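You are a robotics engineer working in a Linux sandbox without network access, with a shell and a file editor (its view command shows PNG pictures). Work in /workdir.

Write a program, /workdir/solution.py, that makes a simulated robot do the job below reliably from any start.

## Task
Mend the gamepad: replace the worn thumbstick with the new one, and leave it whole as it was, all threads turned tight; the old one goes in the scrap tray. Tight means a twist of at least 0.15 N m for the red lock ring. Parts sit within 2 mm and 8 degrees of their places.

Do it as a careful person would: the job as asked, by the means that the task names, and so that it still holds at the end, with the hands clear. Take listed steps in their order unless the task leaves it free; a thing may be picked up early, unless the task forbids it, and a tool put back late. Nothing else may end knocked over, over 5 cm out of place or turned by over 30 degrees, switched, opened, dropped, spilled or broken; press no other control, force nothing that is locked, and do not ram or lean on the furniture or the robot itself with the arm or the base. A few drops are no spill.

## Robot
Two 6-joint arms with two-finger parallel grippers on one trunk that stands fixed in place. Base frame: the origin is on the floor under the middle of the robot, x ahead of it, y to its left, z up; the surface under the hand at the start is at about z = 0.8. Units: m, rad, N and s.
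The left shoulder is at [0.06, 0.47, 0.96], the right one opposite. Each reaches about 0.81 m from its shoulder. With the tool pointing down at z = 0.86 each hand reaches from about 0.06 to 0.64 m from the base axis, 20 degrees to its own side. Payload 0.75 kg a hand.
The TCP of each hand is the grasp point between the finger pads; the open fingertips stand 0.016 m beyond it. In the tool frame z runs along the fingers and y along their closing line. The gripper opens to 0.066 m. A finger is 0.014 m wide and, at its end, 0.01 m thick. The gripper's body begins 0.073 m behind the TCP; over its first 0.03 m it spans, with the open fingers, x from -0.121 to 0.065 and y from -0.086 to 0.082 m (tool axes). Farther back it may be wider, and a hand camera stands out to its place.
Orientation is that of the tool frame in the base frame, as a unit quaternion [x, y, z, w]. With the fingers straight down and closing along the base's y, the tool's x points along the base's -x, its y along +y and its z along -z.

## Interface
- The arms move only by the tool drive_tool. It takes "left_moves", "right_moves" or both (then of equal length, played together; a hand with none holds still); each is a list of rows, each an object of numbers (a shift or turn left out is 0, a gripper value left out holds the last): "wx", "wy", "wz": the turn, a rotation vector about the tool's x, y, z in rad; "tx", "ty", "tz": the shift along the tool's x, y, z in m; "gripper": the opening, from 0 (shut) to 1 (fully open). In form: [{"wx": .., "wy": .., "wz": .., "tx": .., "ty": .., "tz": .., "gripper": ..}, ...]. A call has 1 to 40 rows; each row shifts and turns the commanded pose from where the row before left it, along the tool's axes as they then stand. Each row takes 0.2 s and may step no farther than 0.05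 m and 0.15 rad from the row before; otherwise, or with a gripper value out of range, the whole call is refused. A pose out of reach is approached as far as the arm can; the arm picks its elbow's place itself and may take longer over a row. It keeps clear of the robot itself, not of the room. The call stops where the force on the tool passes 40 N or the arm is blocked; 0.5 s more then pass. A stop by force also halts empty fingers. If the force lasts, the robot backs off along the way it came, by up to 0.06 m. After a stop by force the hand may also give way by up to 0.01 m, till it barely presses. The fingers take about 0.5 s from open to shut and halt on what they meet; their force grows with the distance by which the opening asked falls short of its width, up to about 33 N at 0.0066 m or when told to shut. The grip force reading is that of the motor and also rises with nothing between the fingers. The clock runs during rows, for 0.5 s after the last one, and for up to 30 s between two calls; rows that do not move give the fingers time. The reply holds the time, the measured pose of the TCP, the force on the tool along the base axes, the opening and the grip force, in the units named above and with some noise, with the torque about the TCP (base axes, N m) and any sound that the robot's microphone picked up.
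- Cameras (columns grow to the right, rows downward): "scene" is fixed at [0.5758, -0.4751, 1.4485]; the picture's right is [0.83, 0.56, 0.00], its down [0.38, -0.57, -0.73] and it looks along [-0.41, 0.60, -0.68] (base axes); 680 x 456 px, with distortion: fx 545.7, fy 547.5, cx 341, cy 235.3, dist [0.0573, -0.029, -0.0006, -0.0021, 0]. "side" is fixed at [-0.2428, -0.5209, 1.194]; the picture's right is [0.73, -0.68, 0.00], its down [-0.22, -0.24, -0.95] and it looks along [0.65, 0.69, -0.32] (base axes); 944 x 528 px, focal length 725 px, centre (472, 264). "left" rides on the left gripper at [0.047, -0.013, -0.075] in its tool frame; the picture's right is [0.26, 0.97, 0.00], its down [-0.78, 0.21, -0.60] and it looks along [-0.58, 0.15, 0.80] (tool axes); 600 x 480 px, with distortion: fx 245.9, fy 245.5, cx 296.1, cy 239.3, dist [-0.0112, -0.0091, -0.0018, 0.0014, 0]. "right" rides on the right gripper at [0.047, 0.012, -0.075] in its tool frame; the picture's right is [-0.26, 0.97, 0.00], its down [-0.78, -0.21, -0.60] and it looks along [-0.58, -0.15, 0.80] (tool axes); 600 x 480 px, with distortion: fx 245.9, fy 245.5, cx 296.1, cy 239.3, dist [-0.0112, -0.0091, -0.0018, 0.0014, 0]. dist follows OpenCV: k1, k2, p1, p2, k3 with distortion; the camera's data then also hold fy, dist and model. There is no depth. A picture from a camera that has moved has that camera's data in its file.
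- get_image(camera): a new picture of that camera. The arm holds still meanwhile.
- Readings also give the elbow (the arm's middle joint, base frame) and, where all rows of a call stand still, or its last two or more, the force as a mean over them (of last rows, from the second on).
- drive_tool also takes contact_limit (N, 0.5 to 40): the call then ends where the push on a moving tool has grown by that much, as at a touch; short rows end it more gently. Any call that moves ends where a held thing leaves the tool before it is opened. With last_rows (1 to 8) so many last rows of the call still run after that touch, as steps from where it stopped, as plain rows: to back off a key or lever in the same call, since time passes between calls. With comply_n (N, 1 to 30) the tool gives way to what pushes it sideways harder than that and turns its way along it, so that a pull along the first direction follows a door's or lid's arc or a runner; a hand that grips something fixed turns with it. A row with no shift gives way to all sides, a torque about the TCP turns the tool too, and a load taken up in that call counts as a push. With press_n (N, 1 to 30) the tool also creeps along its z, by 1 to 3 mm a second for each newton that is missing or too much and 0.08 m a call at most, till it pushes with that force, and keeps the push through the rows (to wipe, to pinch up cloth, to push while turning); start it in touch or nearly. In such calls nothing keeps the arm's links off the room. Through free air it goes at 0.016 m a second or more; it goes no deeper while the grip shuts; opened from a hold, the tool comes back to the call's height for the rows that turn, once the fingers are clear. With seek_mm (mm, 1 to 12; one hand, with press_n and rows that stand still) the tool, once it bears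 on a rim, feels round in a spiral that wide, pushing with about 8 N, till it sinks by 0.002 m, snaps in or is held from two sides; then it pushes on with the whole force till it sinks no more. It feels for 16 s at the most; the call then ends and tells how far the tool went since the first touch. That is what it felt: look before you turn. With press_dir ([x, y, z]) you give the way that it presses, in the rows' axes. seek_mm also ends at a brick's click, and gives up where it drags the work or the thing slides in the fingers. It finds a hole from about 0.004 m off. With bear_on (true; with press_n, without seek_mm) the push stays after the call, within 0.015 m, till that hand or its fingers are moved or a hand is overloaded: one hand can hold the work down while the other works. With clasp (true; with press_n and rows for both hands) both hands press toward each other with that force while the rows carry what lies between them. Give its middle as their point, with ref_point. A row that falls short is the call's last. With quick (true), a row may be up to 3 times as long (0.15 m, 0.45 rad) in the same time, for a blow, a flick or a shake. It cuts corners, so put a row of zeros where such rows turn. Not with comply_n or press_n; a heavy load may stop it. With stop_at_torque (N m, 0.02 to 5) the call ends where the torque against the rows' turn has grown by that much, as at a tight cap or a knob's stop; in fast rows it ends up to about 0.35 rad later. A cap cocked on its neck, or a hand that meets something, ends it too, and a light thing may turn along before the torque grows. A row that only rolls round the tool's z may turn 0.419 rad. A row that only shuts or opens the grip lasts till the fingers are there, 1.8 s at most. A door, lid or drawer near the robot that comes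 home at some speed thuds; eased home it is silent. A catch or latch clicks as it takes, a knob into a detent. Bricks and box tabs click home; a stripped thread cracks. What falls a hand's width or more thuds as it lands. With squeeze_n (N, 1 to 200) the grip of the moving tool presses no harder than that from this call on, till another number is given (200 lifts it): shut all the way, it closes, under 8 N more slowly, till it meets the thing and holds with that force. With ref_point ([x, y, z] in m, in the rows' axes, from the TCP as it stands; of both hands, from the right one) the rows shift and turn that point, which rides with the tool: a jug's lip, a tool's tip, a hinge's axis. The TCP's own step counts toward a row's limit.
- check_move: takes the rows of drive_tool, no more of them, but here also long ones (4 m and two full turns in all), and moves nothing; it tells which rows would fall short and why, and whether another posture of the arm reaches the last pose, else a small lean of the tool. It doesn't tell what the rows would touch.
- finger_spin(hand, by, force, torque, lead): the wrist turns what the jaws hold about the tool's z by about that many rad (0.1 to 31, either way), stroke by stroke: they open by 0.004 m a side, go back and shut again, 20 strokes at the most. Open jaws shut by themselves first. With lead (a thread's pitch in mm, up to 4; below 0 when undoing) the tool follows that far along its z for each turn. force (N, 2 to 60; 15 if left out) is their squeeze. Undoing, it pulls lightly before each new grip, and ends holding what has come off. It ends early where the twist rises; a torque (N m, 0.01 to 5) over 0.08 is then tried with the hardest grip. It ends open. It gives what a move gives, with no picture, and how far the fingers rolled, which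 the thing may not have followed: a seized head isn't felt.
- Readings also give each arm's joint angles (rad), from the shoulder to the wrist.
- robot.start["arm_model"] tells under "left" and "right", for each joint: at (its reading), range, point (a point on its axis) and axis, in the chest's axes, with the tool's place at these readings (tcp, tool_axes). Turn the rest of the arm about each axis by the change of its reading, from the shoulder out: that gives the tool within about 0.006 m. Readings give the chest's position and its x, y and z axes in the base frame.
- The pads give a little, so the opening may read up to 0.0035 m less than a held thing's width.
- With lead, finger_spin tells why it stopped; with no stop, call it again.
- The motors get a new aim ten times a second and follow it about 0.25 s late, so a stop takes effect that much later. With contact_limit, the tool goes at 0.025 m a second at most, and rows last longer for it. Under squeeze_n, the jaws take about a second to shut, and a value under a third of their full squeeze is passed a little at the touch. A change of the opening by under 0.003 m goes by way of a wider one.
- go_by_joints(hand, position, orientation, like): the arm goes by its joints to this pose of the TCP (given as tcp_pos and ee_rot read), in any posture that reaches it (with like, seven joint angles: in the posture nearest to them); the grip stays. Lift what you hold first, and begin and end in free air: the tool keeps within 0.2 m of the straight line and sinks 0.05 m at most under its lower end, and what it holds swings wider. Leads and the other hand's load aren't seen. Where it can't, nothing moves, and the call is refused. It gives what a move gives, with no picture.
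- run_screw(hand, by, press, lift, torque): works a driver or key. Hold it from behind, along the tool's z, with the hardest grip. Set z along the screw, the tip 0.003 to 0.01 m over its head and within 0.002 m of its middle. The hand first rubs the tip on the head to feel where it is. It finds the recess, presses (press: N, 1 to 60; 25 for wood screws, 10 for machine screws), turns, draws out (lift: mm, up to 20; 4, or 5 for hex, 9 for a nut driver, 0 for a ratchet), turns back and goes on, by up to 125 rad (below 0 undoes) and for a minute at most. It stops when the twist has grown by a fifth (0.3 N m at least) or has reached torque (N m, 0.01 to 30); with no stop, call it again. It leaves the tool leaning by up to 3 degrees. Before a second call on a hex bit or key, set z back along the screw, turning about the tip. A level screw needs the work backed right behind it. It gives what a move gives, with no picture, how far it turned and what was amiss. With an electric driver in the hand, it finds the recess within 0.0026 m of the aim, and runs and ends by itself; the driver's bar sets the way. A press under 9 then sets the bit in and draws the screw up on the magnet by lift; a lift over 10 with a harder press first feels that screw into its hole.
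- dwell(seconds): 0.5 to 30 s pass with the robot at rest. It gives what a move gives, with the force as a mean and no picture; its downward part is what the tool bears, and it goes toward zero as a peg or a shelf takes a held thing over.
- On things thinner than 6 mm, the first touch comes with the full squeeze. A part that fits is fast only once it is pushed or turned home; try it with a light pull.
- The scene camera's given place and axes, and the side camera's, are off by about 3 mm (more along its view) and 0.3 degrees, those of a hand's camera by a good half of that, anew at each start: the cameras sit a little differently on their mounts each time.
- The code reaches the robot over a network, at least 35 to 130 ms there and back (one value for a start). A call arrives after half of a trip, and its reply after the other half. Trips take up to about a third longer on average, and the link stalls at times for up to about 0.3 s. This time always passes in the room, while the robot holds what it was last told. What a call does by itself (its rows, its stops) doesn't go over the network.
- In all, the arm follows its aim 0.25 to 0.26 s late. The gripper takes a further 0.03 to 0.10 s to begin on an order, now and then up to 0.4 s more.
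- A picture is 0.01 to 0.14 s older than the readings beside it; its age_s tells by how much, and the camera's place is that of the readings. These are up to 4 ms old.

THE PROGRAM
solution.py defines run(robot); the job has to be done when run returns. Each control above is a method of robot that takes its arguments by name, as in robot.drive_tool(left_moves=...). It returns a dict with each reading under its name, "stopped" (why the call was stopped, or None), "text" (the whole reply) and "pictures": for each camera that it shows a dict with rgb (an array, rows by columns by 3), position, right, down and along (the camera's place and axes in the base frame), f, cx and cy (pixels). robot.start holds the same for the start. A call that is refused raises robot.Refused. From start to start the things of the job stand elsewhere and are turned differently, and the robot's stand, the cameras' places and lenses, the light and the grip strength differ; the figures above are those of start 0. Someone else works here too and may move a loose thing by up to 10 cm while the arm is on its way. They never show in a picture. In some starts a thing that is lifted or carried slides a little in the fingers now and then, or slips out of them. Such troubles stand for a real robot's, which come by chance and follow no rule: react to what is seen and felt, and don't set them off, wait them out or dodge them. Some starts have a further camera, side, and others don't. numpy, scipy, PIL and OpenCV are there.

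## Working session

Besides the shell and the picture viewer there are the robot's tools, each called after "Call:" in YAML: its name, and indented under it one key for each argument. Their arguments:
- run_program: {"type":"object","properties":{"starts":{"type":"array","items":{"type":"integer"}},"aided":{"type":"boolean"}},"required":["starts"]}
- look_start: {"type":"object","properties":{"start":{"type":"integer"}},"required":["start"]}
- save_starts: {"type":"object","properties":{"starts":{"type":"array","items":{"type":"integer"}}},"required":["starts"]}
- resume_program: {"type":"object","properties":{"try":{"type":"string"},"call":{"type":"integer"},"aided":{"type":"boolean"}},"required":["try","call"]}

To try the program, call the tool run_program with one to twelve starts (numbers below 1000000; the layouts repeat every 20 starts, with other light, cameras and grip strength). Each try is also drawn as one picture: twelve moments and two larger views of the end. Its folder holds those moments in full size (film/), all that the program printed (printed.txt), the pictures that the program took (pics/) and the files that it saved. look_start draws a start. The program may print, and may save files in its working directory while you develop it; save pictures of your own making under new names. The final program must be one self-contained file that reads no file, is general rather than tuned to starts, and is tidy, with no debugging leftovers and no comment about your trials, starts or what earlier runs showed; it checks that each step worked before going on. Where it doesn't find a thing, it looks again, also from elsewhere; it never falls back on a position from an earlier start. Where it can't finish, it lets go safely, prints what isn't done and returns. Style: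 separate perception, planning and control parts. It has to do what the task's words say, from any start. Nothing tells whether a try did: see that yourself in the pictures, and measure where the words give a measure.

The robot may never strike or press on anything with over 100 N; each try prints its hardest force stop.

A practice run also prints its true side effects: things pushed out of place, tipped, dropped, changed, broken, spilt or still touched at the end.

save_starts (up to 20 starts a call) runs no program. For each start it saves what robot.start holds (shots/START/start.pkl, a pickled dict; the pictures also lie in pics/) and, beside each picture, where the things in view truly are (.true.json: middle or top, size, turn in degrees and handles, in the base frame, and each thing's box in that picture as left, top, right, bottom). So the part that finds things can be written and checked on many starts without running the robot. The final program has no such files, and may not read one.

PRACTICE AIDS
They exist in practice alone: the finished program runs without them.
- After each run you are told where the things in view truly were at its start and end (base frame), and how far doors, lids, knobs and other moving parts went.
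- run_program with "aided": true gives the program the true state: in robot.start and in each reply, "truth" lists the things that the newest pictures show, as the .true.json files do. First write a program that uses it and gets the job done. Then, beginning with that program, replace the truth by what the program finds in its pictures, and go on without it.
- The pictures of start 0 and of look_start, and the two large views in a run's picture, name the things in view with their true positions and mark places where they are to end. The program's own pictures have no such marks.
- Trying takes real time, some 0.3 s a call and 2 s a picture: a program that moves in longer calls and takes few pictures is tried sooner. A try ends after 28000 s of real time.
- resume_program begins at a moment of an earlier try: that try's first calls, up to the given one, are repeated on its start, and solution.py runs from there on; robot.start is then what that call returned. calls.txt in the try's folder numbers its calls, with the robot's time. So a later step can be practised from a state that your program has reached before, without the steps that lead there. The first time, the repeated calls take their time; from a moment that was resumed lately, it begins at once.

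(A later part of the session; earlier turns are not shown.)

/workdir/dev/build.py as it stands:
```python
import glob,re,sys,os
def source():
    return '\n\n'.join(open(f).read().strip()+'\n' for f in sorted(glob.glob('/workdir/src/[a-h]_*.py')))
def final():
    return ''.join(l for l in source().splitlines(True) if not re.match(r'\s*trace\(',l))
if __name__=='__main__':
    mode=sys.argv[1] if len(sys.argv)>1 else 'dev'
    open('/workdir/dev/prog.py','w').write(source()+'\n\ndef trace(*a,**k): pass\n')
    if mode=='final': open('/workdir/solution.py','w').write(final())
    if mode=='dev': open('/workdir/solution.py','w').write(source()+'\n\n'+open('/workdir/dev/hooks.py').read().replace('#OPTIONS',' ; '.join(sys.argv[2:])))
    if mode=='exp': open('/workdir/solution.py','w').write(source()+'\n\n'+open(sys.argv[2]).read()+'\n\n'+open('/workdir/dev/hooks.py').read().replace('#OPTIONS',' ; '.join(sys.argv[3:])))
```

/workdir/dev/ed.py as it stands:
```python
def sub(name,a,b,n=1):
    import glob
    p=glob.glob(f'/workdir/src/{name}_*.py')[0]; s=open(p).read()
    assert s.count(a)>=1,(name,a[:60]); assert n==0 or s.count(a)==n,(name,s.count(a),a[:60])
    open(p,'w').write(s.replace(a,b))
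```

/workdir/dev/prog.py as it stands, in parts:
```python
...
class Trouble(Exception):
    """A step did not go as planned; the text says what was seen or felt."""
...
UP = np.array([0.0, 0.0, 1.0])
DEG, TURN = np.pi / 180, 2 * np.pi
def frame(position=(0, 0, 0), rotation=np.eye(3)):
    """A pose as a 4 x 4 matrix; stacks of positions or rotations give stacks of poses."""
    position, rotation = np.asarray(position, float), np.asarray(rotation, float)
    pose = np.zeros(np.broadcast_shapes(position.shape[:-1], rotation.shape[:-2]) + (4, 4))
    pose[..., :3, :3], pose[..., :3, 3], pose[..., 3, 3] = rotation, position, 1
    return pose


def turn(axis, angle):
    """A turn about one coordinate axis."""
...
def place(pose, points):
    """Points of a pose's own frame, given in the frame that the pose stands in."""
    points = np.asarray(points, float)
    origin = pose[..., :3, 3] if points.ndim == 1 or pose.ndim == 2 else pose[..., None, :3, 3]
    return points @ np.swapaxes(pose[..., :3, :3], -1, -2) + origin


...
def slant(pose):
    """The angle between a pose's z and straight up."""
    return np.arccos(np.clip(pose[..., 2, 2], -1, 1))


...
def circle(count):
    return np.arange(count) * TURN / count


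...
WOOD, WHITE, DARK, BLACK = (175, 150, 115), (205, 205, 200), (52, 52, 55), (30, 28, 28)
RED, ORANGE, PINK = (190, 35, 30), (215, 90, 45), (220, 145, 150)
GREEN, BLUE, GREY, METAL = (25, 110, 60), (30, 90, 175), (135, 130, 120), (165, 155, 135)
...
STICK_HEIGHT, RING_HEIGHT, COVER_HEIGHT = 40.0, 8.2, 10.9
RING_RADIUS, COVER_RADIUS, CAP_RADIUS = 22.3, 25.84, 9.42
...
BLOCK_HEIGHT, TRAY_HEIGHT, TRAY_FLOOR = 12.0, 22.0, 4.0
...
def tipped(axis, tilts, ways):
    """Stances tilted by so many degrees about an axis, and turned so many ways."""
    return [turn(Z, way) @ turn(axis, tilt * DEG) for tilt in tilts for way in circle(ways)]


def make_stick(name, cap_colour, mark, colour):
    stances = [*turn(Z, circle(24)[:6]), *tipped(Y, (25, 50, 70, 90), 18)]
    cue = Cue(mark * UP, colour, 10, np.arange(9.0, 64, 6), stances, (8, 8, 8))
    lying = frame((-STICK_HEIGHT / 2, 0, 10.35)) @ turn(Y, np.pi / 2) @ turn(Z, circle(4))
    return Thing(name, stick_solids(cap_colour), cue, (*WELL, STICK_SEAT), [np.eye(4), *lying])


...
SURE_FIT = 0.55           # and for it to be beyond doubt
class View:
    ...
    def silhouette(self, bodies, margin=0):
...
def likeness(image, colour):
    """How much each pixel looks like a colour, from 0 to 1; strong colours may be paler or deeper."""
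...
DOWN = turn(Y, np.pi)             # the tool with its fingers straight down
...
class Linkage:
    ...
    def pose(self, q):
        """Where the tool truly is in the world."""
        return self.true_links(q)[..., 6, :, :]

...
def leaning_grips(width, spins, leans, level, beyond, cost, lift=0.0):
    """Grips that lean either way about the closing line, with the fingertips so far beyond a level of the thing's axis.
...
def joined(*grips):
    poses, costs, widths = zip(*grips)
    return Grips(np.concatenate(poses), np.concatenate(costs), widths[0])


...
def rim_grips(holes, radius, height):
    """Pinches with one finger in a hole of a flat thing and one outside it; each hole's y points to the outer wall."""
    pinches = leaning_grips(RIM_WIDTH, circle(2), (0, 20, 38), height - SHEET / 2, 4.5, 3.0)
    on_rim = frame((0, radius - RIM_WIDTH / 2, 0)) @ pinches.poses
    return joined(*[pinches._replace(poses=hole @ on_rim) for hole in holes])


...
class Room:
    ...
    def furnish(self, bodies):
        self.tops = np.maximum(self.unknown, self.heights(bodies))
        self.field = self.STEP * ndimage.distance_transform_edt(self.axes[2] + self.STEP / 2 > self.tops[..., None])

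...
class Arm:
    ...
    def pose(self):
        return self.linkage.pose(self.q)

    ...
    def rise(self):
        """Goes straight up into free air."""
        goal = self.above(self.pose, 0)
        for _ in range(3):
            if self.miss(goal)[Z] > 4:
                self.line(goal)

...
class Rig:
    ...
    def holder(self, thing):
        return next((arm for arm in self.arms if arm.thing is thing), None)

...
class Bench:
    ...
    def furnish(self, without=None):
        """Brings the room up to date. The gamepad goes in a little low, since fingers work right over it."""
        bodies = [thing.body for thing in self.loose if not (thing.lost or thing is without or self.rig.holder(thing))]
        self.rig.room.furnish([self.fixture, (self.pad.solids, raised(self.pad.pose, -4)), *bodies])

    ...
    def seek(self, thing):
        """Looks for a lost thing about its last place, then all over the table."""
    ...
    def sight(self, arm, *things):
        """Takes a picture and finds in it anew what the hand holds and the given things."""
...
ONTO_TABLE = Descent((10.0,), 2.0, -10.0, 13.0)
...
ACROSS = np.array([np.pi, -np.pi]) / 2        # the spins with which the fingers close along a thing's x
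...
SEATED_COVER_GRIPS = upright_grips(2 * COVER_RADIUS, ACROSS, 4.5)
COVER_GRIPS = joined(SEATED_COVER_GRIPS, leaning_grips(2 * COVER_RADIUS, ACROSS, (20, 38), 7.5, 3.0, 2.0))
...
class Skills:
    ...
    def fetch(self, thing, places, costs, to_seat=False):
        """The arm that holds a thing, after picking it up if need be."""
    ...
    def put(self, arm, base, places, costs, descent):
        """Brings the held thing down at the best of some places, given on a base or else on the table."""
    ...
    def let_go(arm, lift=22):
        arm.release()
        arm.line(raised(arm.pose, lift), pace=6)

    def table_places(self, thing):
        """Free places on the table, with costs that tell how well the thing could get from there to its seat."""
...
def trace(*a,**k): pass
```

```bash
cd /workdir/dev; grep -E "TROUBLE|TRUTH (worn|new)|plan (worn|new)" ../runs/052_start302/trace.txt | awk '$1>330 && $1<455' | cut -c1-100 | head -14; python - <<'E'
from ed import sub
sub('b','''# of the levels. Stances are the ways in which the thing may be turned; span is how far off a spot may be.
Cue = namedtuple("Cue", "mark colour radius levels stances span")
''','''# of the levels. Stances are the ways in which the thing may be turned; span is how far off a spot may be. A thing of
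# the same shape gives itself away by the colour unlike.
Cue = namedtuple("Cue", "mark colour radius levels stances span unlike", defaults=[None])
''')
sub('b','''def make_stick(name, cap_colour, mark, colour):''','''def make_stick(name, cap_colour, mark, colour, unlike=None):''')
sub('b','''np.arange(9.0, 64, 6), stances, (8, 8, 8))''','''np.arange(9.0, 64, 6), stances, (8, 8, 8), unlike)''')
sub('b','''make_stick("worn thumbstick", GREY, 24, BLACK),''','''make_stick("worn thumbstick", GREY, 24, BLACK, unlike=BLUE),''')
sub('b','''    stances = [*turn(Z, circle(24)[:12]), *tipped(Y, (30, 55), 16), *tipped(X, (25,), 16)]
    cover = Cue(COVER_HEIGHT * UP, DARK, 26, [11, 29], stances, (36, 36, 27))
    ring = Cue(RING_HEIGHT * UP, RED, 22, [8, 26], [np.eye(4), *tipped(Y, (30, 55, 75), 10)], (12, 12, 30))
''','''    level = turn(Z, circle(24)[:12])
    stances = [*level, *level @ OVER, *tipped(Y, (30, 55, 150), 16), *tipped(X, (25, 155), 16)]
    cover = Cue(COVER_HEIGHT * UP, DARK, 26, [11, 29], stances, (36, 36, 27))
    ring = Cue(RING_HEIGHT * UP, RED, 22, [8, 26], [np.eye(4), OVER, *tipped(Y, (30, 55, 75, 145), 10)], (12, 12, 30))
''')
sub('b','''BLOCK_HEIGHT, TRAY_HEIGHT, TRAY_FLOOR = 12.0, 22.0, 4.0
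''','''BLOCK_HEIGHT, TRAY_HEIGHT, TRAY_FLOOR = 12.0, 22.0, 4.0
OVER = turn(Y, np.pi)     # turns a thing upside down
''')
sub('d','''DOWN = turn(Y, np.pi)             #''','''DOWN = OVER                       #''')
sub('c','''def find(views, thing, centre, reach, others, guesses=()):''','''def doubt(views, thing, pose):
    """What speaks against a pose that fits: the thing would sink into the table, or has the wrong colour."""
    sunk = np.clip(-place(pose, thing.points)[:, Z].min() - 3, 0, 8) / 20
    for view in views if thing.cue.unlike else ():
        colours = view.soft[view.silhouette([(thing.solids, pose)]) & view.clear > 0]
        if len(colours) and likeness(colours, thing.cue.unlike).mean() > 0.08:
            return np.inf
    return sunk


def find(views, thing, centre, reach, others, guesses=()):''')
sub('c','''            if score + found.quality > least and found.quality > SURE_FIT and found.count > min(4 * cue.radius, 100):
                best, least = found.pose, score + found.quality
''','''            merit = score + found.quality - doubt(showing, thing, found.pose)
            if merit > least and found.quality > SURE_FIT and found.count > min(4 * cue.radius, 100):
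                best, least = found.pose, merit
''')
sub('d','''def repeats(poses, earlier):''','''def from_beneath(grips, height):
    """The same grips for a flat thing of a height that lies upside down."""
    return grips._replace(poses=frame(height * UP) @ OVER @ grips.poses)


def righting_places(thing, places, costs):
    """For the best of some places, poses on edge from which a flat thing topples there the right way up.

    The hand has to lean far over for them, so it may need the thing a little off the table. Failing
    that, the thing can be laid there upside down again.
    """
    best, lifts = np.argsort(costs)[:150], np.array([0, 10, 20, 30])
    edge = frame((0, thing.points[:, Y].min(), 0))
    on_edge = frame(lifts[:, None] * UP)[:, None] @ places[best] @ edge @ turn(X, 68 * DEG) @ inv(edge)
    flat = places[best] @ frame(thing.middle) @ OVER @ frame(-thing.middle)
    spins = turn(Z, circle(2 if thing.period > 1 else 12))
    poses = np.concatenate([on_edge, [flat]])[:, :, None] @ spins
    return poses.reshape(-1, 4, 4), np.repeat(costs[best] + np.r_[lifts / 10, 12][:, None], len(spins))


def repeats(poses, earlier):''')
sub('g','''COVER_GRIPS = joined(SEATED_COVER_GRIPS, leaning_grips(2 * COVER_RADIUS, ACROSS, (20, 38), 7.5, 3.0, 2.0))
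''','''COVER_GRIPS = joined(SEATED_COVER_GRIPS, leaning_grips(2 * COVER_RADIUS, ACROSS, (20, 38), 7.5, 3.0, 2.0))
OVERTURNED_COVER_GRIPS = from_beneath(COVER_GRIPS, COVER_HEIGHT)
''')
sub('g','''RING_RIM_GRIPS = rim_grips(''','''OVERTURNED_RING_GRIPS = from_beneath(leaning_grips(2 * RING_RADIUS, circle(12), (38,), 5.8, 2.5, 0.0), RING_HEIGHT)
RING_RIM_GRIPS = rim_grips(''')
sub('g','''    def grips(self, thing, to_seat=False):
        """The sets of grips for a thing: to set it in, to take it off its seat, or else just to move it."""
''','''    def overturned(self, thing):
        """Whether the cover or the ring lies upside down, or was picked up so."""
        arm = self.rig.holder(thing)
        return thing in (self.bench.cover, self.ring) and slant(DOWN @ arm.held if arm else thing.pose) > np.pi / 2

    def grips(self, thing, to_seat=False):
        """The sets of grips for a thing: to set it in, to take it off its seat, or else just to move it."""
        if self.overturned(thing) and not to_seat:
            return [OVERTURNED_RING_GRIPS if thing is self.ring else OVERTURNED_COVER_GRIPS]
''')
sub('g','''        """Lays a thing on a free part of the table."""
        places, costs = self.table_places(thing)
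        arm = self.fetch(thing, places, costs)
        self.put(arm, None, places, costs, ONTO_TABLE)
        self.let_go(arm)
        self.bench.sight(arm, thing)
        self.bench.furnish()
        trace("truth", thing.name)
        arm.rise()
''','''        """Lays a thing on a free part of the table; the cover and the ring the right way up."""
        (places, costs), righting = self.table_places(thing), self.overturned(thing)
        if righting:
            places, costs = righting_places(thing, places, costs)
        arm = self.fetch(thing, places, costs)
        self.put(arm, None, places, costs, ONTO_TABLE)
        self.let_go(arm)
        if righting:
            arm.rise()
            self.bench.seek(thing)
        else:
            self.bench.sight(arm, thing)
        self.bench.furnish()
        trace("truth", thing.name)
        arm.rise()
        if self.overturned(thing):
            raise Trouble(f"the {thing.name} lies upside down")
''')
sub('f','''        centre = thing.pose[:3, 3] * (1, 1, 0)
        over_seat''','''        centre, thing.lost = thing.pose[:3, 3] * (1, 1, 0), True
        over_seat''')
E
python build.py lib; python lint.py 120; cat fake3.py | head -40
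```

```text
354 TROUBLE the worn thumbstick was not found
384 TROUBLE the worn thumbstick is not in the tray
386 plan worn thumbstick right 3.99 19.50 [  10.7 -162.    26.5] h-144.6 s163.2
400 TRUTH worn thumbstick [79.  4. 17.] 139.00 44
408 TRUTH worn thumbstick [79.  4. 17.] 139.00 44
413 TRUTH worn thumbstick [79.  4. 17.] 139.00 44
419 plan new thumbstick right 5.31 19.50 [   9.1 -162.6   25.7] h-144.2 s149.3
421 TROUBLE the new thumbstick is not seen where it was
429 plan new thumbstick left 10.26 19.50 [ -38.3 -246.4   28. ] h114.4 s142.5
444 TRUTH new thumbstick [ -37. -253.   15.] 111.00 90
452 TROUBLE injected: the held thing left the tool
2161 lines; over 120: 0 over 130: 0
"""dry run of the whole job from the states after the first look round"""
import sys,io,contextlib; sys.path.insert(0,'/workdir/dev')
from cap import *
import prog,fake
np.set_printoptions(precision=0,suppress=True)
STAGES=('remove_cover','remove_ring','scrap_worn_stick','plug_in_new_stick','screw_ring_tight','press_cover_on')
def state(name): return restore(pickle.load(open(f'/workdir/dev/states/{name}.pkl','rb')))[0]
def go(J,stages=STAGES,edits={}):
    log=[]
    def tr(kind,*a):
        if kind=='note' and a[0]=='plan': log.append(f'{a[1].split()[0][:5]}:{a[2][0]}{a[3]:.1f}/{lean_of(a[5])*57.3:.0f}'+('R' if a[4]==RIM_WIDTH else ''))
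        if kind=='note' and a[0]=='TROUBLE': log.append(f'[{a[1]}]')
    prog.trace=tr
    if not hasattr(prog,'patched'): prog.patched=[]; fake.patch(prog,J,prog.patched)
    for s in stages:
        if s in edits: edits[s](J)
        with contextlib.redirect_stdout(io.StringIO()): ok=J.attempt(getattr(J,s))
        log+=[' '.join(l.split()) for l in {l.split(" in ")[-1]:l for l in prog.patched}.values() if 'bad True' in l or int(l.split()[2])<-4 or int(l.split()[4])<-1]; prog.patched.clear()
        if not ok: log.append('FAIL'); break
    return log
if __name__=='__main__':
    names=sorted(os.path.basename(f)[:-4] for f in glob.glob('/workdir/dev/states/*.pkl')) if (os:=__import__('os')) else 0
    for n in names[int(sys.argv[1])::2]:
        t=time.time(); print(n,' '.join(go(state(n))),round(time.time()-t),flush=True)
```

```bash
cd /workdir; ls; ls dev | head -80; wc -l src/*.py; ls runs | tail -5
```

```text
dev
pics
runs
shots
solution.py
src
src_040
src_041
src_042
src_044
src_045
src_046
src_047
src_048
src_049
src_051
src_bak1
src_bak2
src_bak3
src_bak4
src_bak5
src_pre45
start0
__pycache__
a1.py
a2.py
a3.py
a4.py
a5.py
a6.py
a7.py
audit.py
ba.py
build.py
cam.py
cap.py
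capall.py
capsurv.py
ctl0.py
ctl1.py
drops.py
dv.py
ed.py
exp1.py
exp2.py
exp3.py
exp4.py
exp5.py
exp6.py
fake.py
fake2.py
fake3.py
fake4.py
fake5.py
final_046.py
final_050.py
fingermodel.py
hooks.py
inner.pkl
kin.py
lint.py
models.py
mont.py
moved.py
padmodel.py
pics.py
plan0.py
prog.py
r1.py
r2.py
r3.py
snap.sh
src036.py
src037.py
src040.py
src041.py
src042.py
src044.py
src045.py
src046.py
src047.py
src048.py
src049.py
src051.py
st_s0.pkl
st_s101.pkl
st_s102.pkl
st_s104.pkl
st_s108.pkl
st_s111.pkl
st_s112.pkl
st_s116.pkl
st_s119.pkl
st_s139.pkl
st_s14.pkl
st_s144.pkl
st_s17.pkl
st_s207.pkl
st_s208.pkl
st_s3.pkl
states
surv
surv.py
   116 src/a_geometry.py
   218 src/b_shapes.py
   352 src/c_perception.py
   296 src/d_planning.py
   400 src/e_control.py
   214 src/f_bench.py
   420 src/g_skills.py
   160 src/h_job.py
  2176 total
052_start308
052_start309
052_start310
052_start311
052_start312
```

```bash
cd /workdir; cat dev/build.py; cat dev/snap.sh
```

```text
import glob,re,sys,os
def source():
    return '\n\n'.join(open(f).read().strip()+'\n' for f in sorted(glob.glob('/workdir/src/[a-h]_*.py')))
def final():
    return ''.join(l for l in source().splitlines(True) if not re.match(r'\s*trace\(',l))
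if __name__=='__main__':
    mode=sys.argv[1] if len(sys.argv)>1 else 'dev'
    open('/workdir/dev/prog.py','w').write(source()+'\n\ndef trace(*a,**k): pass\n')
    if mode=='final': open('/workdir/solution.py','w').write(final())
    if mode=='dev': open('/workdir/solution.py','w').write(source()+'\n\n'+open('/workdir/dev/hooks.py').read().replace('#OPTIONS',' ; '.join(sys.argv[2:])))
    if mode=='exp': open('/workdir/solution.py','w').write(source()+'\n\n'+open(sys.argv[2]).read()+'\n\n'+open('/workdir/dev/hooks.py').read().replace('#OPTIONS',' ; '.join(sys.argv[3:])))
#!/bin/bash
# snap.sh NNN : dev build + snapshot of the source for replays
cd /workdir; python dev/build.py dev; rm -rf src_$1; cp -r src src_$1
python -c "import sys; sys.path.insert(0,'dev'); import build; open('dev/src$1.py','w').write(build.source())"; date
```

```bash
cd /workdir; cat src/c_perception.py
```

```text
# ======================================================================================
# Perception
# ======================================================================================

Edges = namedtuple("Edges", "points pixels normals steps weights")
Fit = namedtuple("Fit", "pose quality count")
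CLEAR_FIT = 0.45          # the share of an outline that has to be found for a fit to count
SURE_FIT = 0.55           # and for it to be beyond doubt


class View:
    """An undistorted picture and its camera's pose. Bodies are (solids, pose) pairs."""

    def __init__(self, picture, pose, gains=1.0):
        self.focal = np.array([picture["f"], picture.get("fy", picture["f"])], float)
        self.centre = np.array([picture["cx"], picture["cy"]], float)
        self.size = np.array(picture["rgb"].shape[1::-1])
        lens = np.diag(np.r_[self.focal, 1])
        lens[:2, 2] = self.centre
        maps = cv2.initUndistortRectifyMap(lens, np.array(picture.get("dist", np.zeros(5)), float), None, lens,
                                           tuple(map(int, self.size)), cv2.CV_32FC1)
        raw = np.ascontiguousarray(picture["rgb"])
        self.rgb = cv2.remap(raw, *maps, cv2.INTER_CUBIC, borderMode=cv2.BORDER_REPLICATE)
        source = np.dstack(maps)
        self.valid = ((source > 2) & (source < self.size - 3)).all(-1).astype(np.uint8)
        self.clear = self.valid.copy()
        self.pose, self.fingers = pose, []
        self.develop(gains)

    def develop(self, gains):
        self.gains, self.image = gains, tone(self.rgb * np.float32(gains))
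        self.soft = cv2.GaussianBlur(self.image, (0, 0), 1.5)

    def balance(self):
        """Evens out exposure and colour cast, so that the table about the gamepad gets the colour WOOD."""
        points = lattice(np.arange(-110, 200, 4), np.arange(-280, 300, 4), [0]).reshape(-1, 3)
        colours = self.sample(self.rgb, self.pixels(points[self.shows(points)]))
        light, red, yellow = tone(colours).T
        woody = colours[(light > 90) & (yellow > 10) & (abs(red - 0.4 * yellow) < 0.8 * yellow)]
        if len(woody) > 150:
            self.develop(np.array(WOOD) / np.median(woody, 0))

    def add_fingers(self, bodies):
        """Takes note of the fingers, given in the camera's frame, that hide part of the picture."""
        self.fingers = bodies
        self.clear = self.valid & ~self.silhouette([(solids, self.pose @ pose) for solids, pose in bodies], 3)

    def project(self, local):
        return local[..., :2] / np.maximum(local[..., 2:], 1.0) * self.focal + self.centre

    def pixels(self, points):
        return self.project(place(inv(self.pose), points))

    def rays(self, pixels):
        return np.concatenate([(pixels - self.centre) / self.focal, np.ones(pixels.shape[:-1] + (1,))], -1)

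    @staticmethod
    def sample(layer, pixels):
        """A layer's values at any array of pixels; zero outside the picture."""
        flat = np.clip(pixels, -9999, 9999).astype(np.float32).reshape(-1, 2)
        rows = np.pad(flat, ((0, -len(flat) % 1024), (0, 0))).reshape(-1, 1024, 2)
        values = cv2.remap(layer, rows, None, cv2.INTER_LINEAR).reshape((-1,) + layer.shape[2:])
        return values[:len(flat)].reshape(pixels.shape[:-1] + layer.shape[2:])

    def shows(self, points):
        return self.sample(self.clear, self.pixels(points)) > 0

    def silhouette(self, bodies, margin=0):
        mask = np.zeros_like(self.valid)
        for solids, pose in bodies:
            for solid in solids:
                local = place(inv(self.pose) @ pose, solid.points)
                if (local[:, 2] > 5).sum() > 2:
                    hull = cv2.convexHull(self.project(local[local[:, 2] > 5]).round().astype(np.int32))
                    cv2.fillConvexPoly(mask, hull, 1)
        return cv2.dilate(mask, np.ones((2 * margin + 1,) * 2, np.uint8))

    def cast(self, bodies, pixels, fingers=()):
        """For each pixel the depth, the colour and the running number of the nearest solid."""
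        rays = self.rays(pixels)
        depth, label = np.full(len(rays), np.inf), np.full(len(rays), -1)
        colour = np.tile(tone(WOOD), (len(rays), 1))
        local = [(solids, inv(self.pose) @ pose) for solids, pose in bodies] + list(fingers)
        for number, (solid, pose) in enumerate((solid, pose) for solids, pose in local for solid in solids):
            corners = self.project(place(pose, solid.points))
            near = np.flatnonzero(((pixels >= corners.min(0)) & (pixels <= corners.max(0))).all(1))
            if len(near):
                met = solid.depth(-pose[:3, 3] @ pose[:3, :3], rays[near] @ pose[:3, :3])
                front = met < depth[near]
                depth[near[front]], label[near[front]], colour[near[front]] = met[front], number, solid.colour
        return depth, colour, label


def outline(view, solids, pose, others):
    """Points on the visible outlines of the solids, with the step in colour expected across each."""
    seen_as, found = inv(view.pose) @ pose, []
    for number, solid in enumerate(solids):
        for loop, outward in solid.loops if solid.weight else ():
            local = place(seen_as, loop)
            if local[:, 2].min() < 5:
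                continue
            corners = view.project(local)
            start = cv2.convexHull(corners.astype(np.float32), returnPoints=False)[:, 0]
            end = np.roll(start, -1)
            sides = corners[end] - corners[start]
            run = np.r_[0, np.cumsum(norm(sides, axis=1) + 1e-9)]
            count = int(np.clip(run[-1] / 3, 8, 1000))
            side, share = np.divmod(np.interp((np.arange(count) + 0.5) * run[-1] / count, run, np.arange(len(run))), 1)
            side = side.astype(int)
            first, last = start[side], end[side]
            share = share * local[first, 2] / (share * local[first, 2] + (1 - share) * local[last, 2])
            points = loop[first] + share[:, None] * (loop[last] - loop[first])
            normals = outward * sides[side, ::-1] * (1, -1) / np.diff(run)[side, None]
            found.append(np.c_[points, normals, np.full(count, number), np.full(count, solid.weight)])
    found = np.vstack(found) if found else np.zeros((0, 7))
    local = place(seen_as, found[:, :3])
    pixels, normals, count = view.project(local), found[:, 3:5], len(found)
    if not count:
        return Edges(*np.zeros((5, 0, 3)))
    depth, colour, label = view.cast([(solids, pose), *others],
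                                     np.vstack([pixels - 0.7 * normals, pixels + 1.5 * normals]), view.fingers)
    steps = colour[count:] - colour[:count]
    keep = (label[:count] == found[:, 5]) & (depth[count:] > local[:, 2] - 3)
    keep &= (norm(np.nan_to_num(steps), axis=1) > 40) & (view.sample(view.valid, pixels) > 0)
    return Edges(found[keep, :3], pixels[keep], normals[keep], steps[keep], found[keep, 6])


def match(view, edges, reach):
    """Where the picture has each expected edge, within reach pixels, and how clear it is there."""
    offsets = np.arange(-reach - 1, reach + 1.01, 0.5)
    across = edges.pixels[:, None] + offsets[:, None] * edges.normals[:, None]
    along = 0.7 * edges.normals[:, None, ::-1] * (1, -1)
    contrast = norm(edges.steps, axis=1, keepdims=True)
    colours = (view.sample(view.image, across + along) + view.sample(view.image, across - along)) / 2
    profile = (colours * edges.steps[:, None]).sum(-1) / contrast ** 2
    slope = (profile[:, 3:] + profile[:, 2:-1] - profile[:, 1:-2] - profile[:, :-3]) / 2
    before, here, after, at = slope[:, :-2], slope[:, 1:-1], slope[:, 2:], offsets[2:-3] + 0.25
    crests = here >= np.maximum(before, after)
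    score = (np.minimum(here, 0.5) * np.exp(-0.5 * (at / reach) ** 2) + 0.01 * here) * crests
    best = np.arange(len(score)), score.argmax(1)
    bend = np.minimum(before[best] - 2 * here[best] + after[best], -1e-6)
    offset = at[best[1]] + 0.5 * np.clip(0.5 * (before[best] - after[best]) / bend, -0.5, 0.5)
    clarity = np.clip((here[best] - 0.05) / 0.1, 0, 1) * (score[best] > 0)
    return edges.pixels + offset[:, None] * edges.normals, clarity


def fit(views, solids, pose, spread, others=(), pivot=None, reach=6):
    """Moves a thing until its outlines lie on the edges in the views.

    spread holds how far it is likely to shift along and to turn about the axes of pivot. The
    result is the pose as the last view sees it; the other cameras may be off by a millimetre.
    """
    pivot = pose if pivot is None else pivot
    stiffness = 1 / np.r_[spread, np.ones(3 * len(views) - 3), np.full(3, 1e-3)] ** 2
    state = np.zeros(len(stiffness))

    def moved(number):
        return frame(state[6 + 3 * number:9 + 3 * number]) @ pivot @ twist(state) @ inv(pivot) @ pose

    for width in (reach, (reach + 2) / 2, (reach + 6) / 4, 2, 2):
        found = [(n, view, outline(view, solids, moved(n), others)) for n, view in enumerate(views)]
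        found = [(n, view, edges, *match(view, edges, width)) for n, view, edges in found if len(edges.points) > 5]
        if not found:
            return Fit(pose, 0.0, 0)
        for round_ in range(5):
            hessian, pull, hits = np.diag(stiffness), -stiffness * state, []
            for n, view, edges, targets, clarity in found:
                local = place(inv(view.pose) @ moved(n), edges.points)
                miss = ((targets - view.project(local)) * edges.normals).sum(1)
                gain = edges.normals * view.focal / local[:, 2:]
                gain = np.c_[gain, -(gain * local[:, :2]).sum(1) / local[:, 2]] @ view.pose[:3, :3].T
                lever = place(frame(-state[:3]) @ twist(state) @ inv(pivot) @ pose, edges.points)
                slopes = np.zeros((len(miss), len(state)))
                slopes[:, :3], slopes[:, 6 + 3 * n:9 + 3 * n] = gain @ pivot[:3, :3], gain
                slopes[:, 3:6] = np.cross(lever, slopes[:, :3])
                weights = clarity * edges.weights / (1 + (miss / max(0.5, 0.6 * width / (1 + round_))) ** 2)
                hessian += (slopes.T * weights) @ slopes
                pull += (slopes.T * weights) @ miss
                hits.append(clarity * (abs(miss) < 1))
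            state += np.linalg.solve(hessian, pull)
    hits = np.concatenate(hits)
    return Fit(moved(len(views) - 1), hits.mean(), len(hits))


def settle_fit(views, solids, pose, spread, others=(), pivot=None, reach=8):
    """A rough fit followed by a close one."""
    rough = fit(views, solids, pose, spread, others, pivot, reach)
    return fit(views, solids, rough.pose, spread, others, pivot, 3)


def shifted_fit(views, solids, pose, shifts, *how):
    """The first sure fit, if there is any, that starts from a pose shifted either way by one of the shifts."""
    fits = (settle_fit(views, solids, frame(shift) @ pose, *how) for shift in (*shifts, *-shifts))
    return next((found for found in fits if found.quality > SURE_FIT), None)


def likeness(image, colour):
    """How much each pixel looks like a colour, from 0 to 1; strong colours may be paler or deeper."""
    wanted = tone(colour)
    strength = norm(wanted[1:])
    if strength < 20:
        return np.exp(-0.5 * (((image[..., 0] - wanted[0]) / 70) ** 2 + (norm(image[..., 1:], axis=-1) / 35) ** 2))
    along = image[..., 1:] @ wanted[1:] / strength
    aside = image[..., 1:] @ (wanted[2], -wanted[1]) / strength
    return np.clip(along / strength / 0.4 - 0.7, 0, 1) * np.exp(-0.5 * (np.arctan2(aside, along) / 0.3) ** 2)


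def lettering(image):
    """Which pixels belong to thin dark strokes on white."""
    paper = cv2.morphologyEx(image, cv2.MORPH_CLOSE, np.ones((9, 9), np.uint8))
    return (paper[..., 0] > 230) & (paper[..., 0] - image[..., 0] > 70) & (norm(image[..., 1:], axis=-1) < 20)


def spots(views, cue, grid):
    """The places in an x, y, z grid where the views agree on a patch of a cue's colour, the best first."""
    total, seen = np.zeros(grid.shape[:3]), np.zeros(grid.shape[:3])
    for view in views:
        pixels = view.pixels(grid)
        layer = likeness(view.soft, cue.colour) if cue.colour else 3 * lettering(view.image)
        total += view.sample(np.float32(layer * view.clear), pixels)
        seen += view.sample(view.clear, pixels)
    size = cue.radius / norm(grid[1, 0, 0] - grid[0, 0, 0])
    mean = total / (seen + 0.5)
    patch, surround = (ndimage.gaussian_filter(mean, (width, width, 0)) for width in (size / 2, size * 1.5))
    score = patch - surround
    peaks = (score == ndimage.maximum_filter(score, (int(2 * size), int(2 * size), 99))) & (score > 0.03)
    return grid[peaks][np.argsort(-score[peaks])]


def resemblance(view, solids, pose, shifts, others):
    """The correlation between the picture and the thing, for each shift of its pose."""
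    corners = view.pixels(place(pose, np.vstack([solid.points for solid in solids])))
    low, high = corners.min(0), corners.max(0)
    pixels = (low + (high - low) * lattice(*[np.linspace(-0.1, 1.1, 16)] * 2)).reshape(-1, 2)
    depth, colour, label = view.cast([(solids, pose), *others], pixels)
    own = (label >= 0) & (label < len(solids))
    if own.sum() < 20:
        return np.zeros(len(shifts))
    apart, nearest = ndimage.distance_transform_edt(~own.reshape(16, 16), return_indices=True)
    keep = (apart.ravel() <= 2) & np.isfinite(colour[:, 0])
    points = place(view.pose, view.rays(pixels) * depth.reshape(16, 16)[tuple(nearest)].reshape(-1, 1))
    pixels = view.pixels(points[keep] + shifts[:, None])
    weight = view.sample(view.clear, pixels)[..., None].astype(np.float32)
    telling = np.sqrt(colour[keep].std(0) + 1)
    pair = [(layer - (layer * weight).sum(1, keepdims=True) / (weight.sum(1, keepdims=True) + 1e-6)) * weight * telling
            for layer in (view.sample(view.soft, pixels), colour[keep][None])]
    scale = np.sqrt((pair[0] ** 2).sum((1, 2)) * (pair[1] ** 2).sum((1, 2))) + 1e-6
    return (pair[0] * pair[1]).sum((1, 2)) / scale * np.minimum(1, weight.mean((1, 2)) / 0.7)


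def scan(views, thing, spot, stances, span, step, others):
    """For each stance the score and the pose of the thing's best match within span of a spot, the best first."""
    shifts = lattice(*[step * np.arange(-(reach // step), reach // step + 1) for reach in span]).reshape(-1, 3)
    found = []
    for stance in stances:
        pose = frame(spot, stance[:3, :3]) @ frame(-thing.cue.mark)
        scores = np.mean([resemblance(view, thing.solids, pose, shifts, others) for view in views], 0)
        scores -= place(pose, thing.points)[:, 2].min() + shifts[:, 2] < min(0, spot[2]) - 5
        found.append((scores.max(), frame(shifts[scores.argmax()]) @ pose))
    return sorted(found, key=lambda match: -match[0])


def search(views, thing, spot, stances, span, others=(), alone=False):
    """Yields a thing's matches near a spot, refined: the best first, and each turned unlike those before.

    The other bodies shift along with the thing in a scan, which favours the spot itself; alone leaves them
    out of the first and widest one.
    """
    step, tried = min(9.0, span[0] / 2, thing.cue.radius / 2.5), []
    spins = turn(Z, np.arange(-12, 13, 4) * DEG if len(thing.cue.stances) > 1 else np.zeros(1))
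    for score, pose in scan(views, thing, spot, stances, span, step, () if alone else others):
        if all(norm(untwist(inv(pose) @ earlier)[3:]) > 0.55 for earlier in tried):
            tried.append(pose)
            for finer in (step, step / 2):
                score, pose = scan(views, thing, place(pose, thing.cue.mark), spins @ pose,
                                   np.minimum(span, 3.01 * finer), finer, others)[0]
            yield score, pose


def best_views(views, point, radius, count):
    """Up to count views that show most of a ball about a point, the sharpest last."""
    around = point + radius * lattice(*[(-1, 0, 1)] * 3).reshape(-1, 3)
    return sorted((view for view in views if view.shows(around).mean() > 0.75),
                  key=lambda view: view.focal[0] / norm(view.pose[:3, 3] - point))[-count:]


def doubt(views, thing, pose):
    """What speaks against a pose that fits: the thing would sink into the table, or has the wrong colour."""
    sunk = np.clip(-place(pose, thing.points)[:, Z].min() - 3, 0, 8) / 20
    for view in views if thing.cue.unlike else ():
        colours = view.soft[view.silhouette([(thing.solids, pose)]) & view.clear > 0]
        if len(colours) and likeness(colours, thing.cue.unlike).mean() > 0.08:
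            return np.inf
    return sunk


def find(views, thing, centre, reach, others, guesses=()):
    """Looks for a thing at the guessed poses and within reach of a point of the table; returns its pose, or None."""
    cue = thing.cue
    wide = reach + 3 * cue.radius
    grid = lattice(*[np.arange(c - wide, c + wide, cue.radius / 4) for c in centre[:2]], cue.levels)
    patches = [spot for spot in spots(views, cue, grid) if abs(spot[:2] - centre[:2]).max() < reach + cue.radius]
    leads = [(place(pose, cue.mark), [pose]) for pose in guesses] + [(spot, cue.stances) for spot in patches[:6]]
    flat = len(cue.levels) == 1
    spread = (6, 6, 0.3, 0.002, 0.002, 0.3) if flat else (4, 4, 3, 0.15, 0.15, 0.3)
    best, least = None, 0.0
    for (spot, stances), alone in product(leads, (False, True)):
        showing = best_views(views, spot, cue.radius, 6)
        for score, pose in islice(search(showing, thing, spot, stances, cue.span, others, alone), 9 if showing else 0):
            if score < 0.4:
                break
            how = spread, others, frame(place(pose, thing.middle)), 4 + cue.radius / 5
            found = settle_fit(showing, thing.solids, pose, *how)
            if flat and 0.2 < found.quality <= SURE_FIT:
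                found = shifted_fit(showing, thing.solids, pose, cue.radius / 3 * pose[:3, :2].T, *how) or found
            trace("note", "find", thing.name, score, found.quality, found.pose, found.count)
            merit = score + found.quality - doubt(showing, thing, found.pose)
            if merit > least and found.quality > SURE_FIT and found.count > min(4 * cue.radius, 100):
                best, least = found.pose, merit
                if least > 1.22 and found.quality > 0.63:
                    return best
    return best


def refit(view, thing, spread, pivot, others):
    """Follows a thing that is still about where it was; it may have tipped about the pivot's y."""
    found = settle_fit([view], thing.solids, thing.pose, spread, others, pivot)
    if found.quality < SURE_FIT:
        stances = pivot @ turn(Y, spread[4] * np.arange(-4, 5)) @ inv(pivot) @ thing.pose
        pose = next(search([view], thing, place(thing.pose, thing.cue.mark), stances, (9, 9, 6), others))[1]
        found = max(found, settle_fit([view], thing.solids, pose, spread, others, pivot), key=lambda one: one.quality)
    if found.quality < CLEAR_FIT:
        found = shifted_fit([view], thing.solids, thing.pose, 6 * np.eye(3), spread, others, pivot, 12) or found
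    trace("note", "  fit", thing.name, found.quality, found.count, found.pose, untwist(inv(thing.pose) @ found.pose) * np.repeat([1, 57.3], 3))
    return found.pose if found.quality > CLEAR_FIT and found.count > 25 else None


def bare_table(views, floor):
    """Which points of the table some view shows as bare wood."""
    bare = np.zeros(floor.shape[:2], bool)
    for view in views:
        wood = np.uint8((norm(view.soft[..., 1:] - tone(WOOD)[1:], axis=-1) < 13) & (view.soft[..., 0] > 110))
        wood = cv2.morphologyEx(wood, cv2.MORPH_OPEN, np.ones((5, 5), np.uint8))
        bare |= view.sample(wood * view.clear, view.pixels(floor)) > 0
    return bare


def dull_area(view, tray):
    """How many square millimetres of the tray's inside show something darker than its lettering, and not orange."""
    points = place(tray.pose, lattice(np.arange(-31, 32), np.arange(-33, 34), [TRAY_HEIGHT / 2]).reshape(-1, 3))
    colours = view.sample(view.image, view.pixels(points[view.shows(points)]))
    return np.sum((likeness(colours, ORANGE) < 0.2) & (colours[:, 0] < 220))
```

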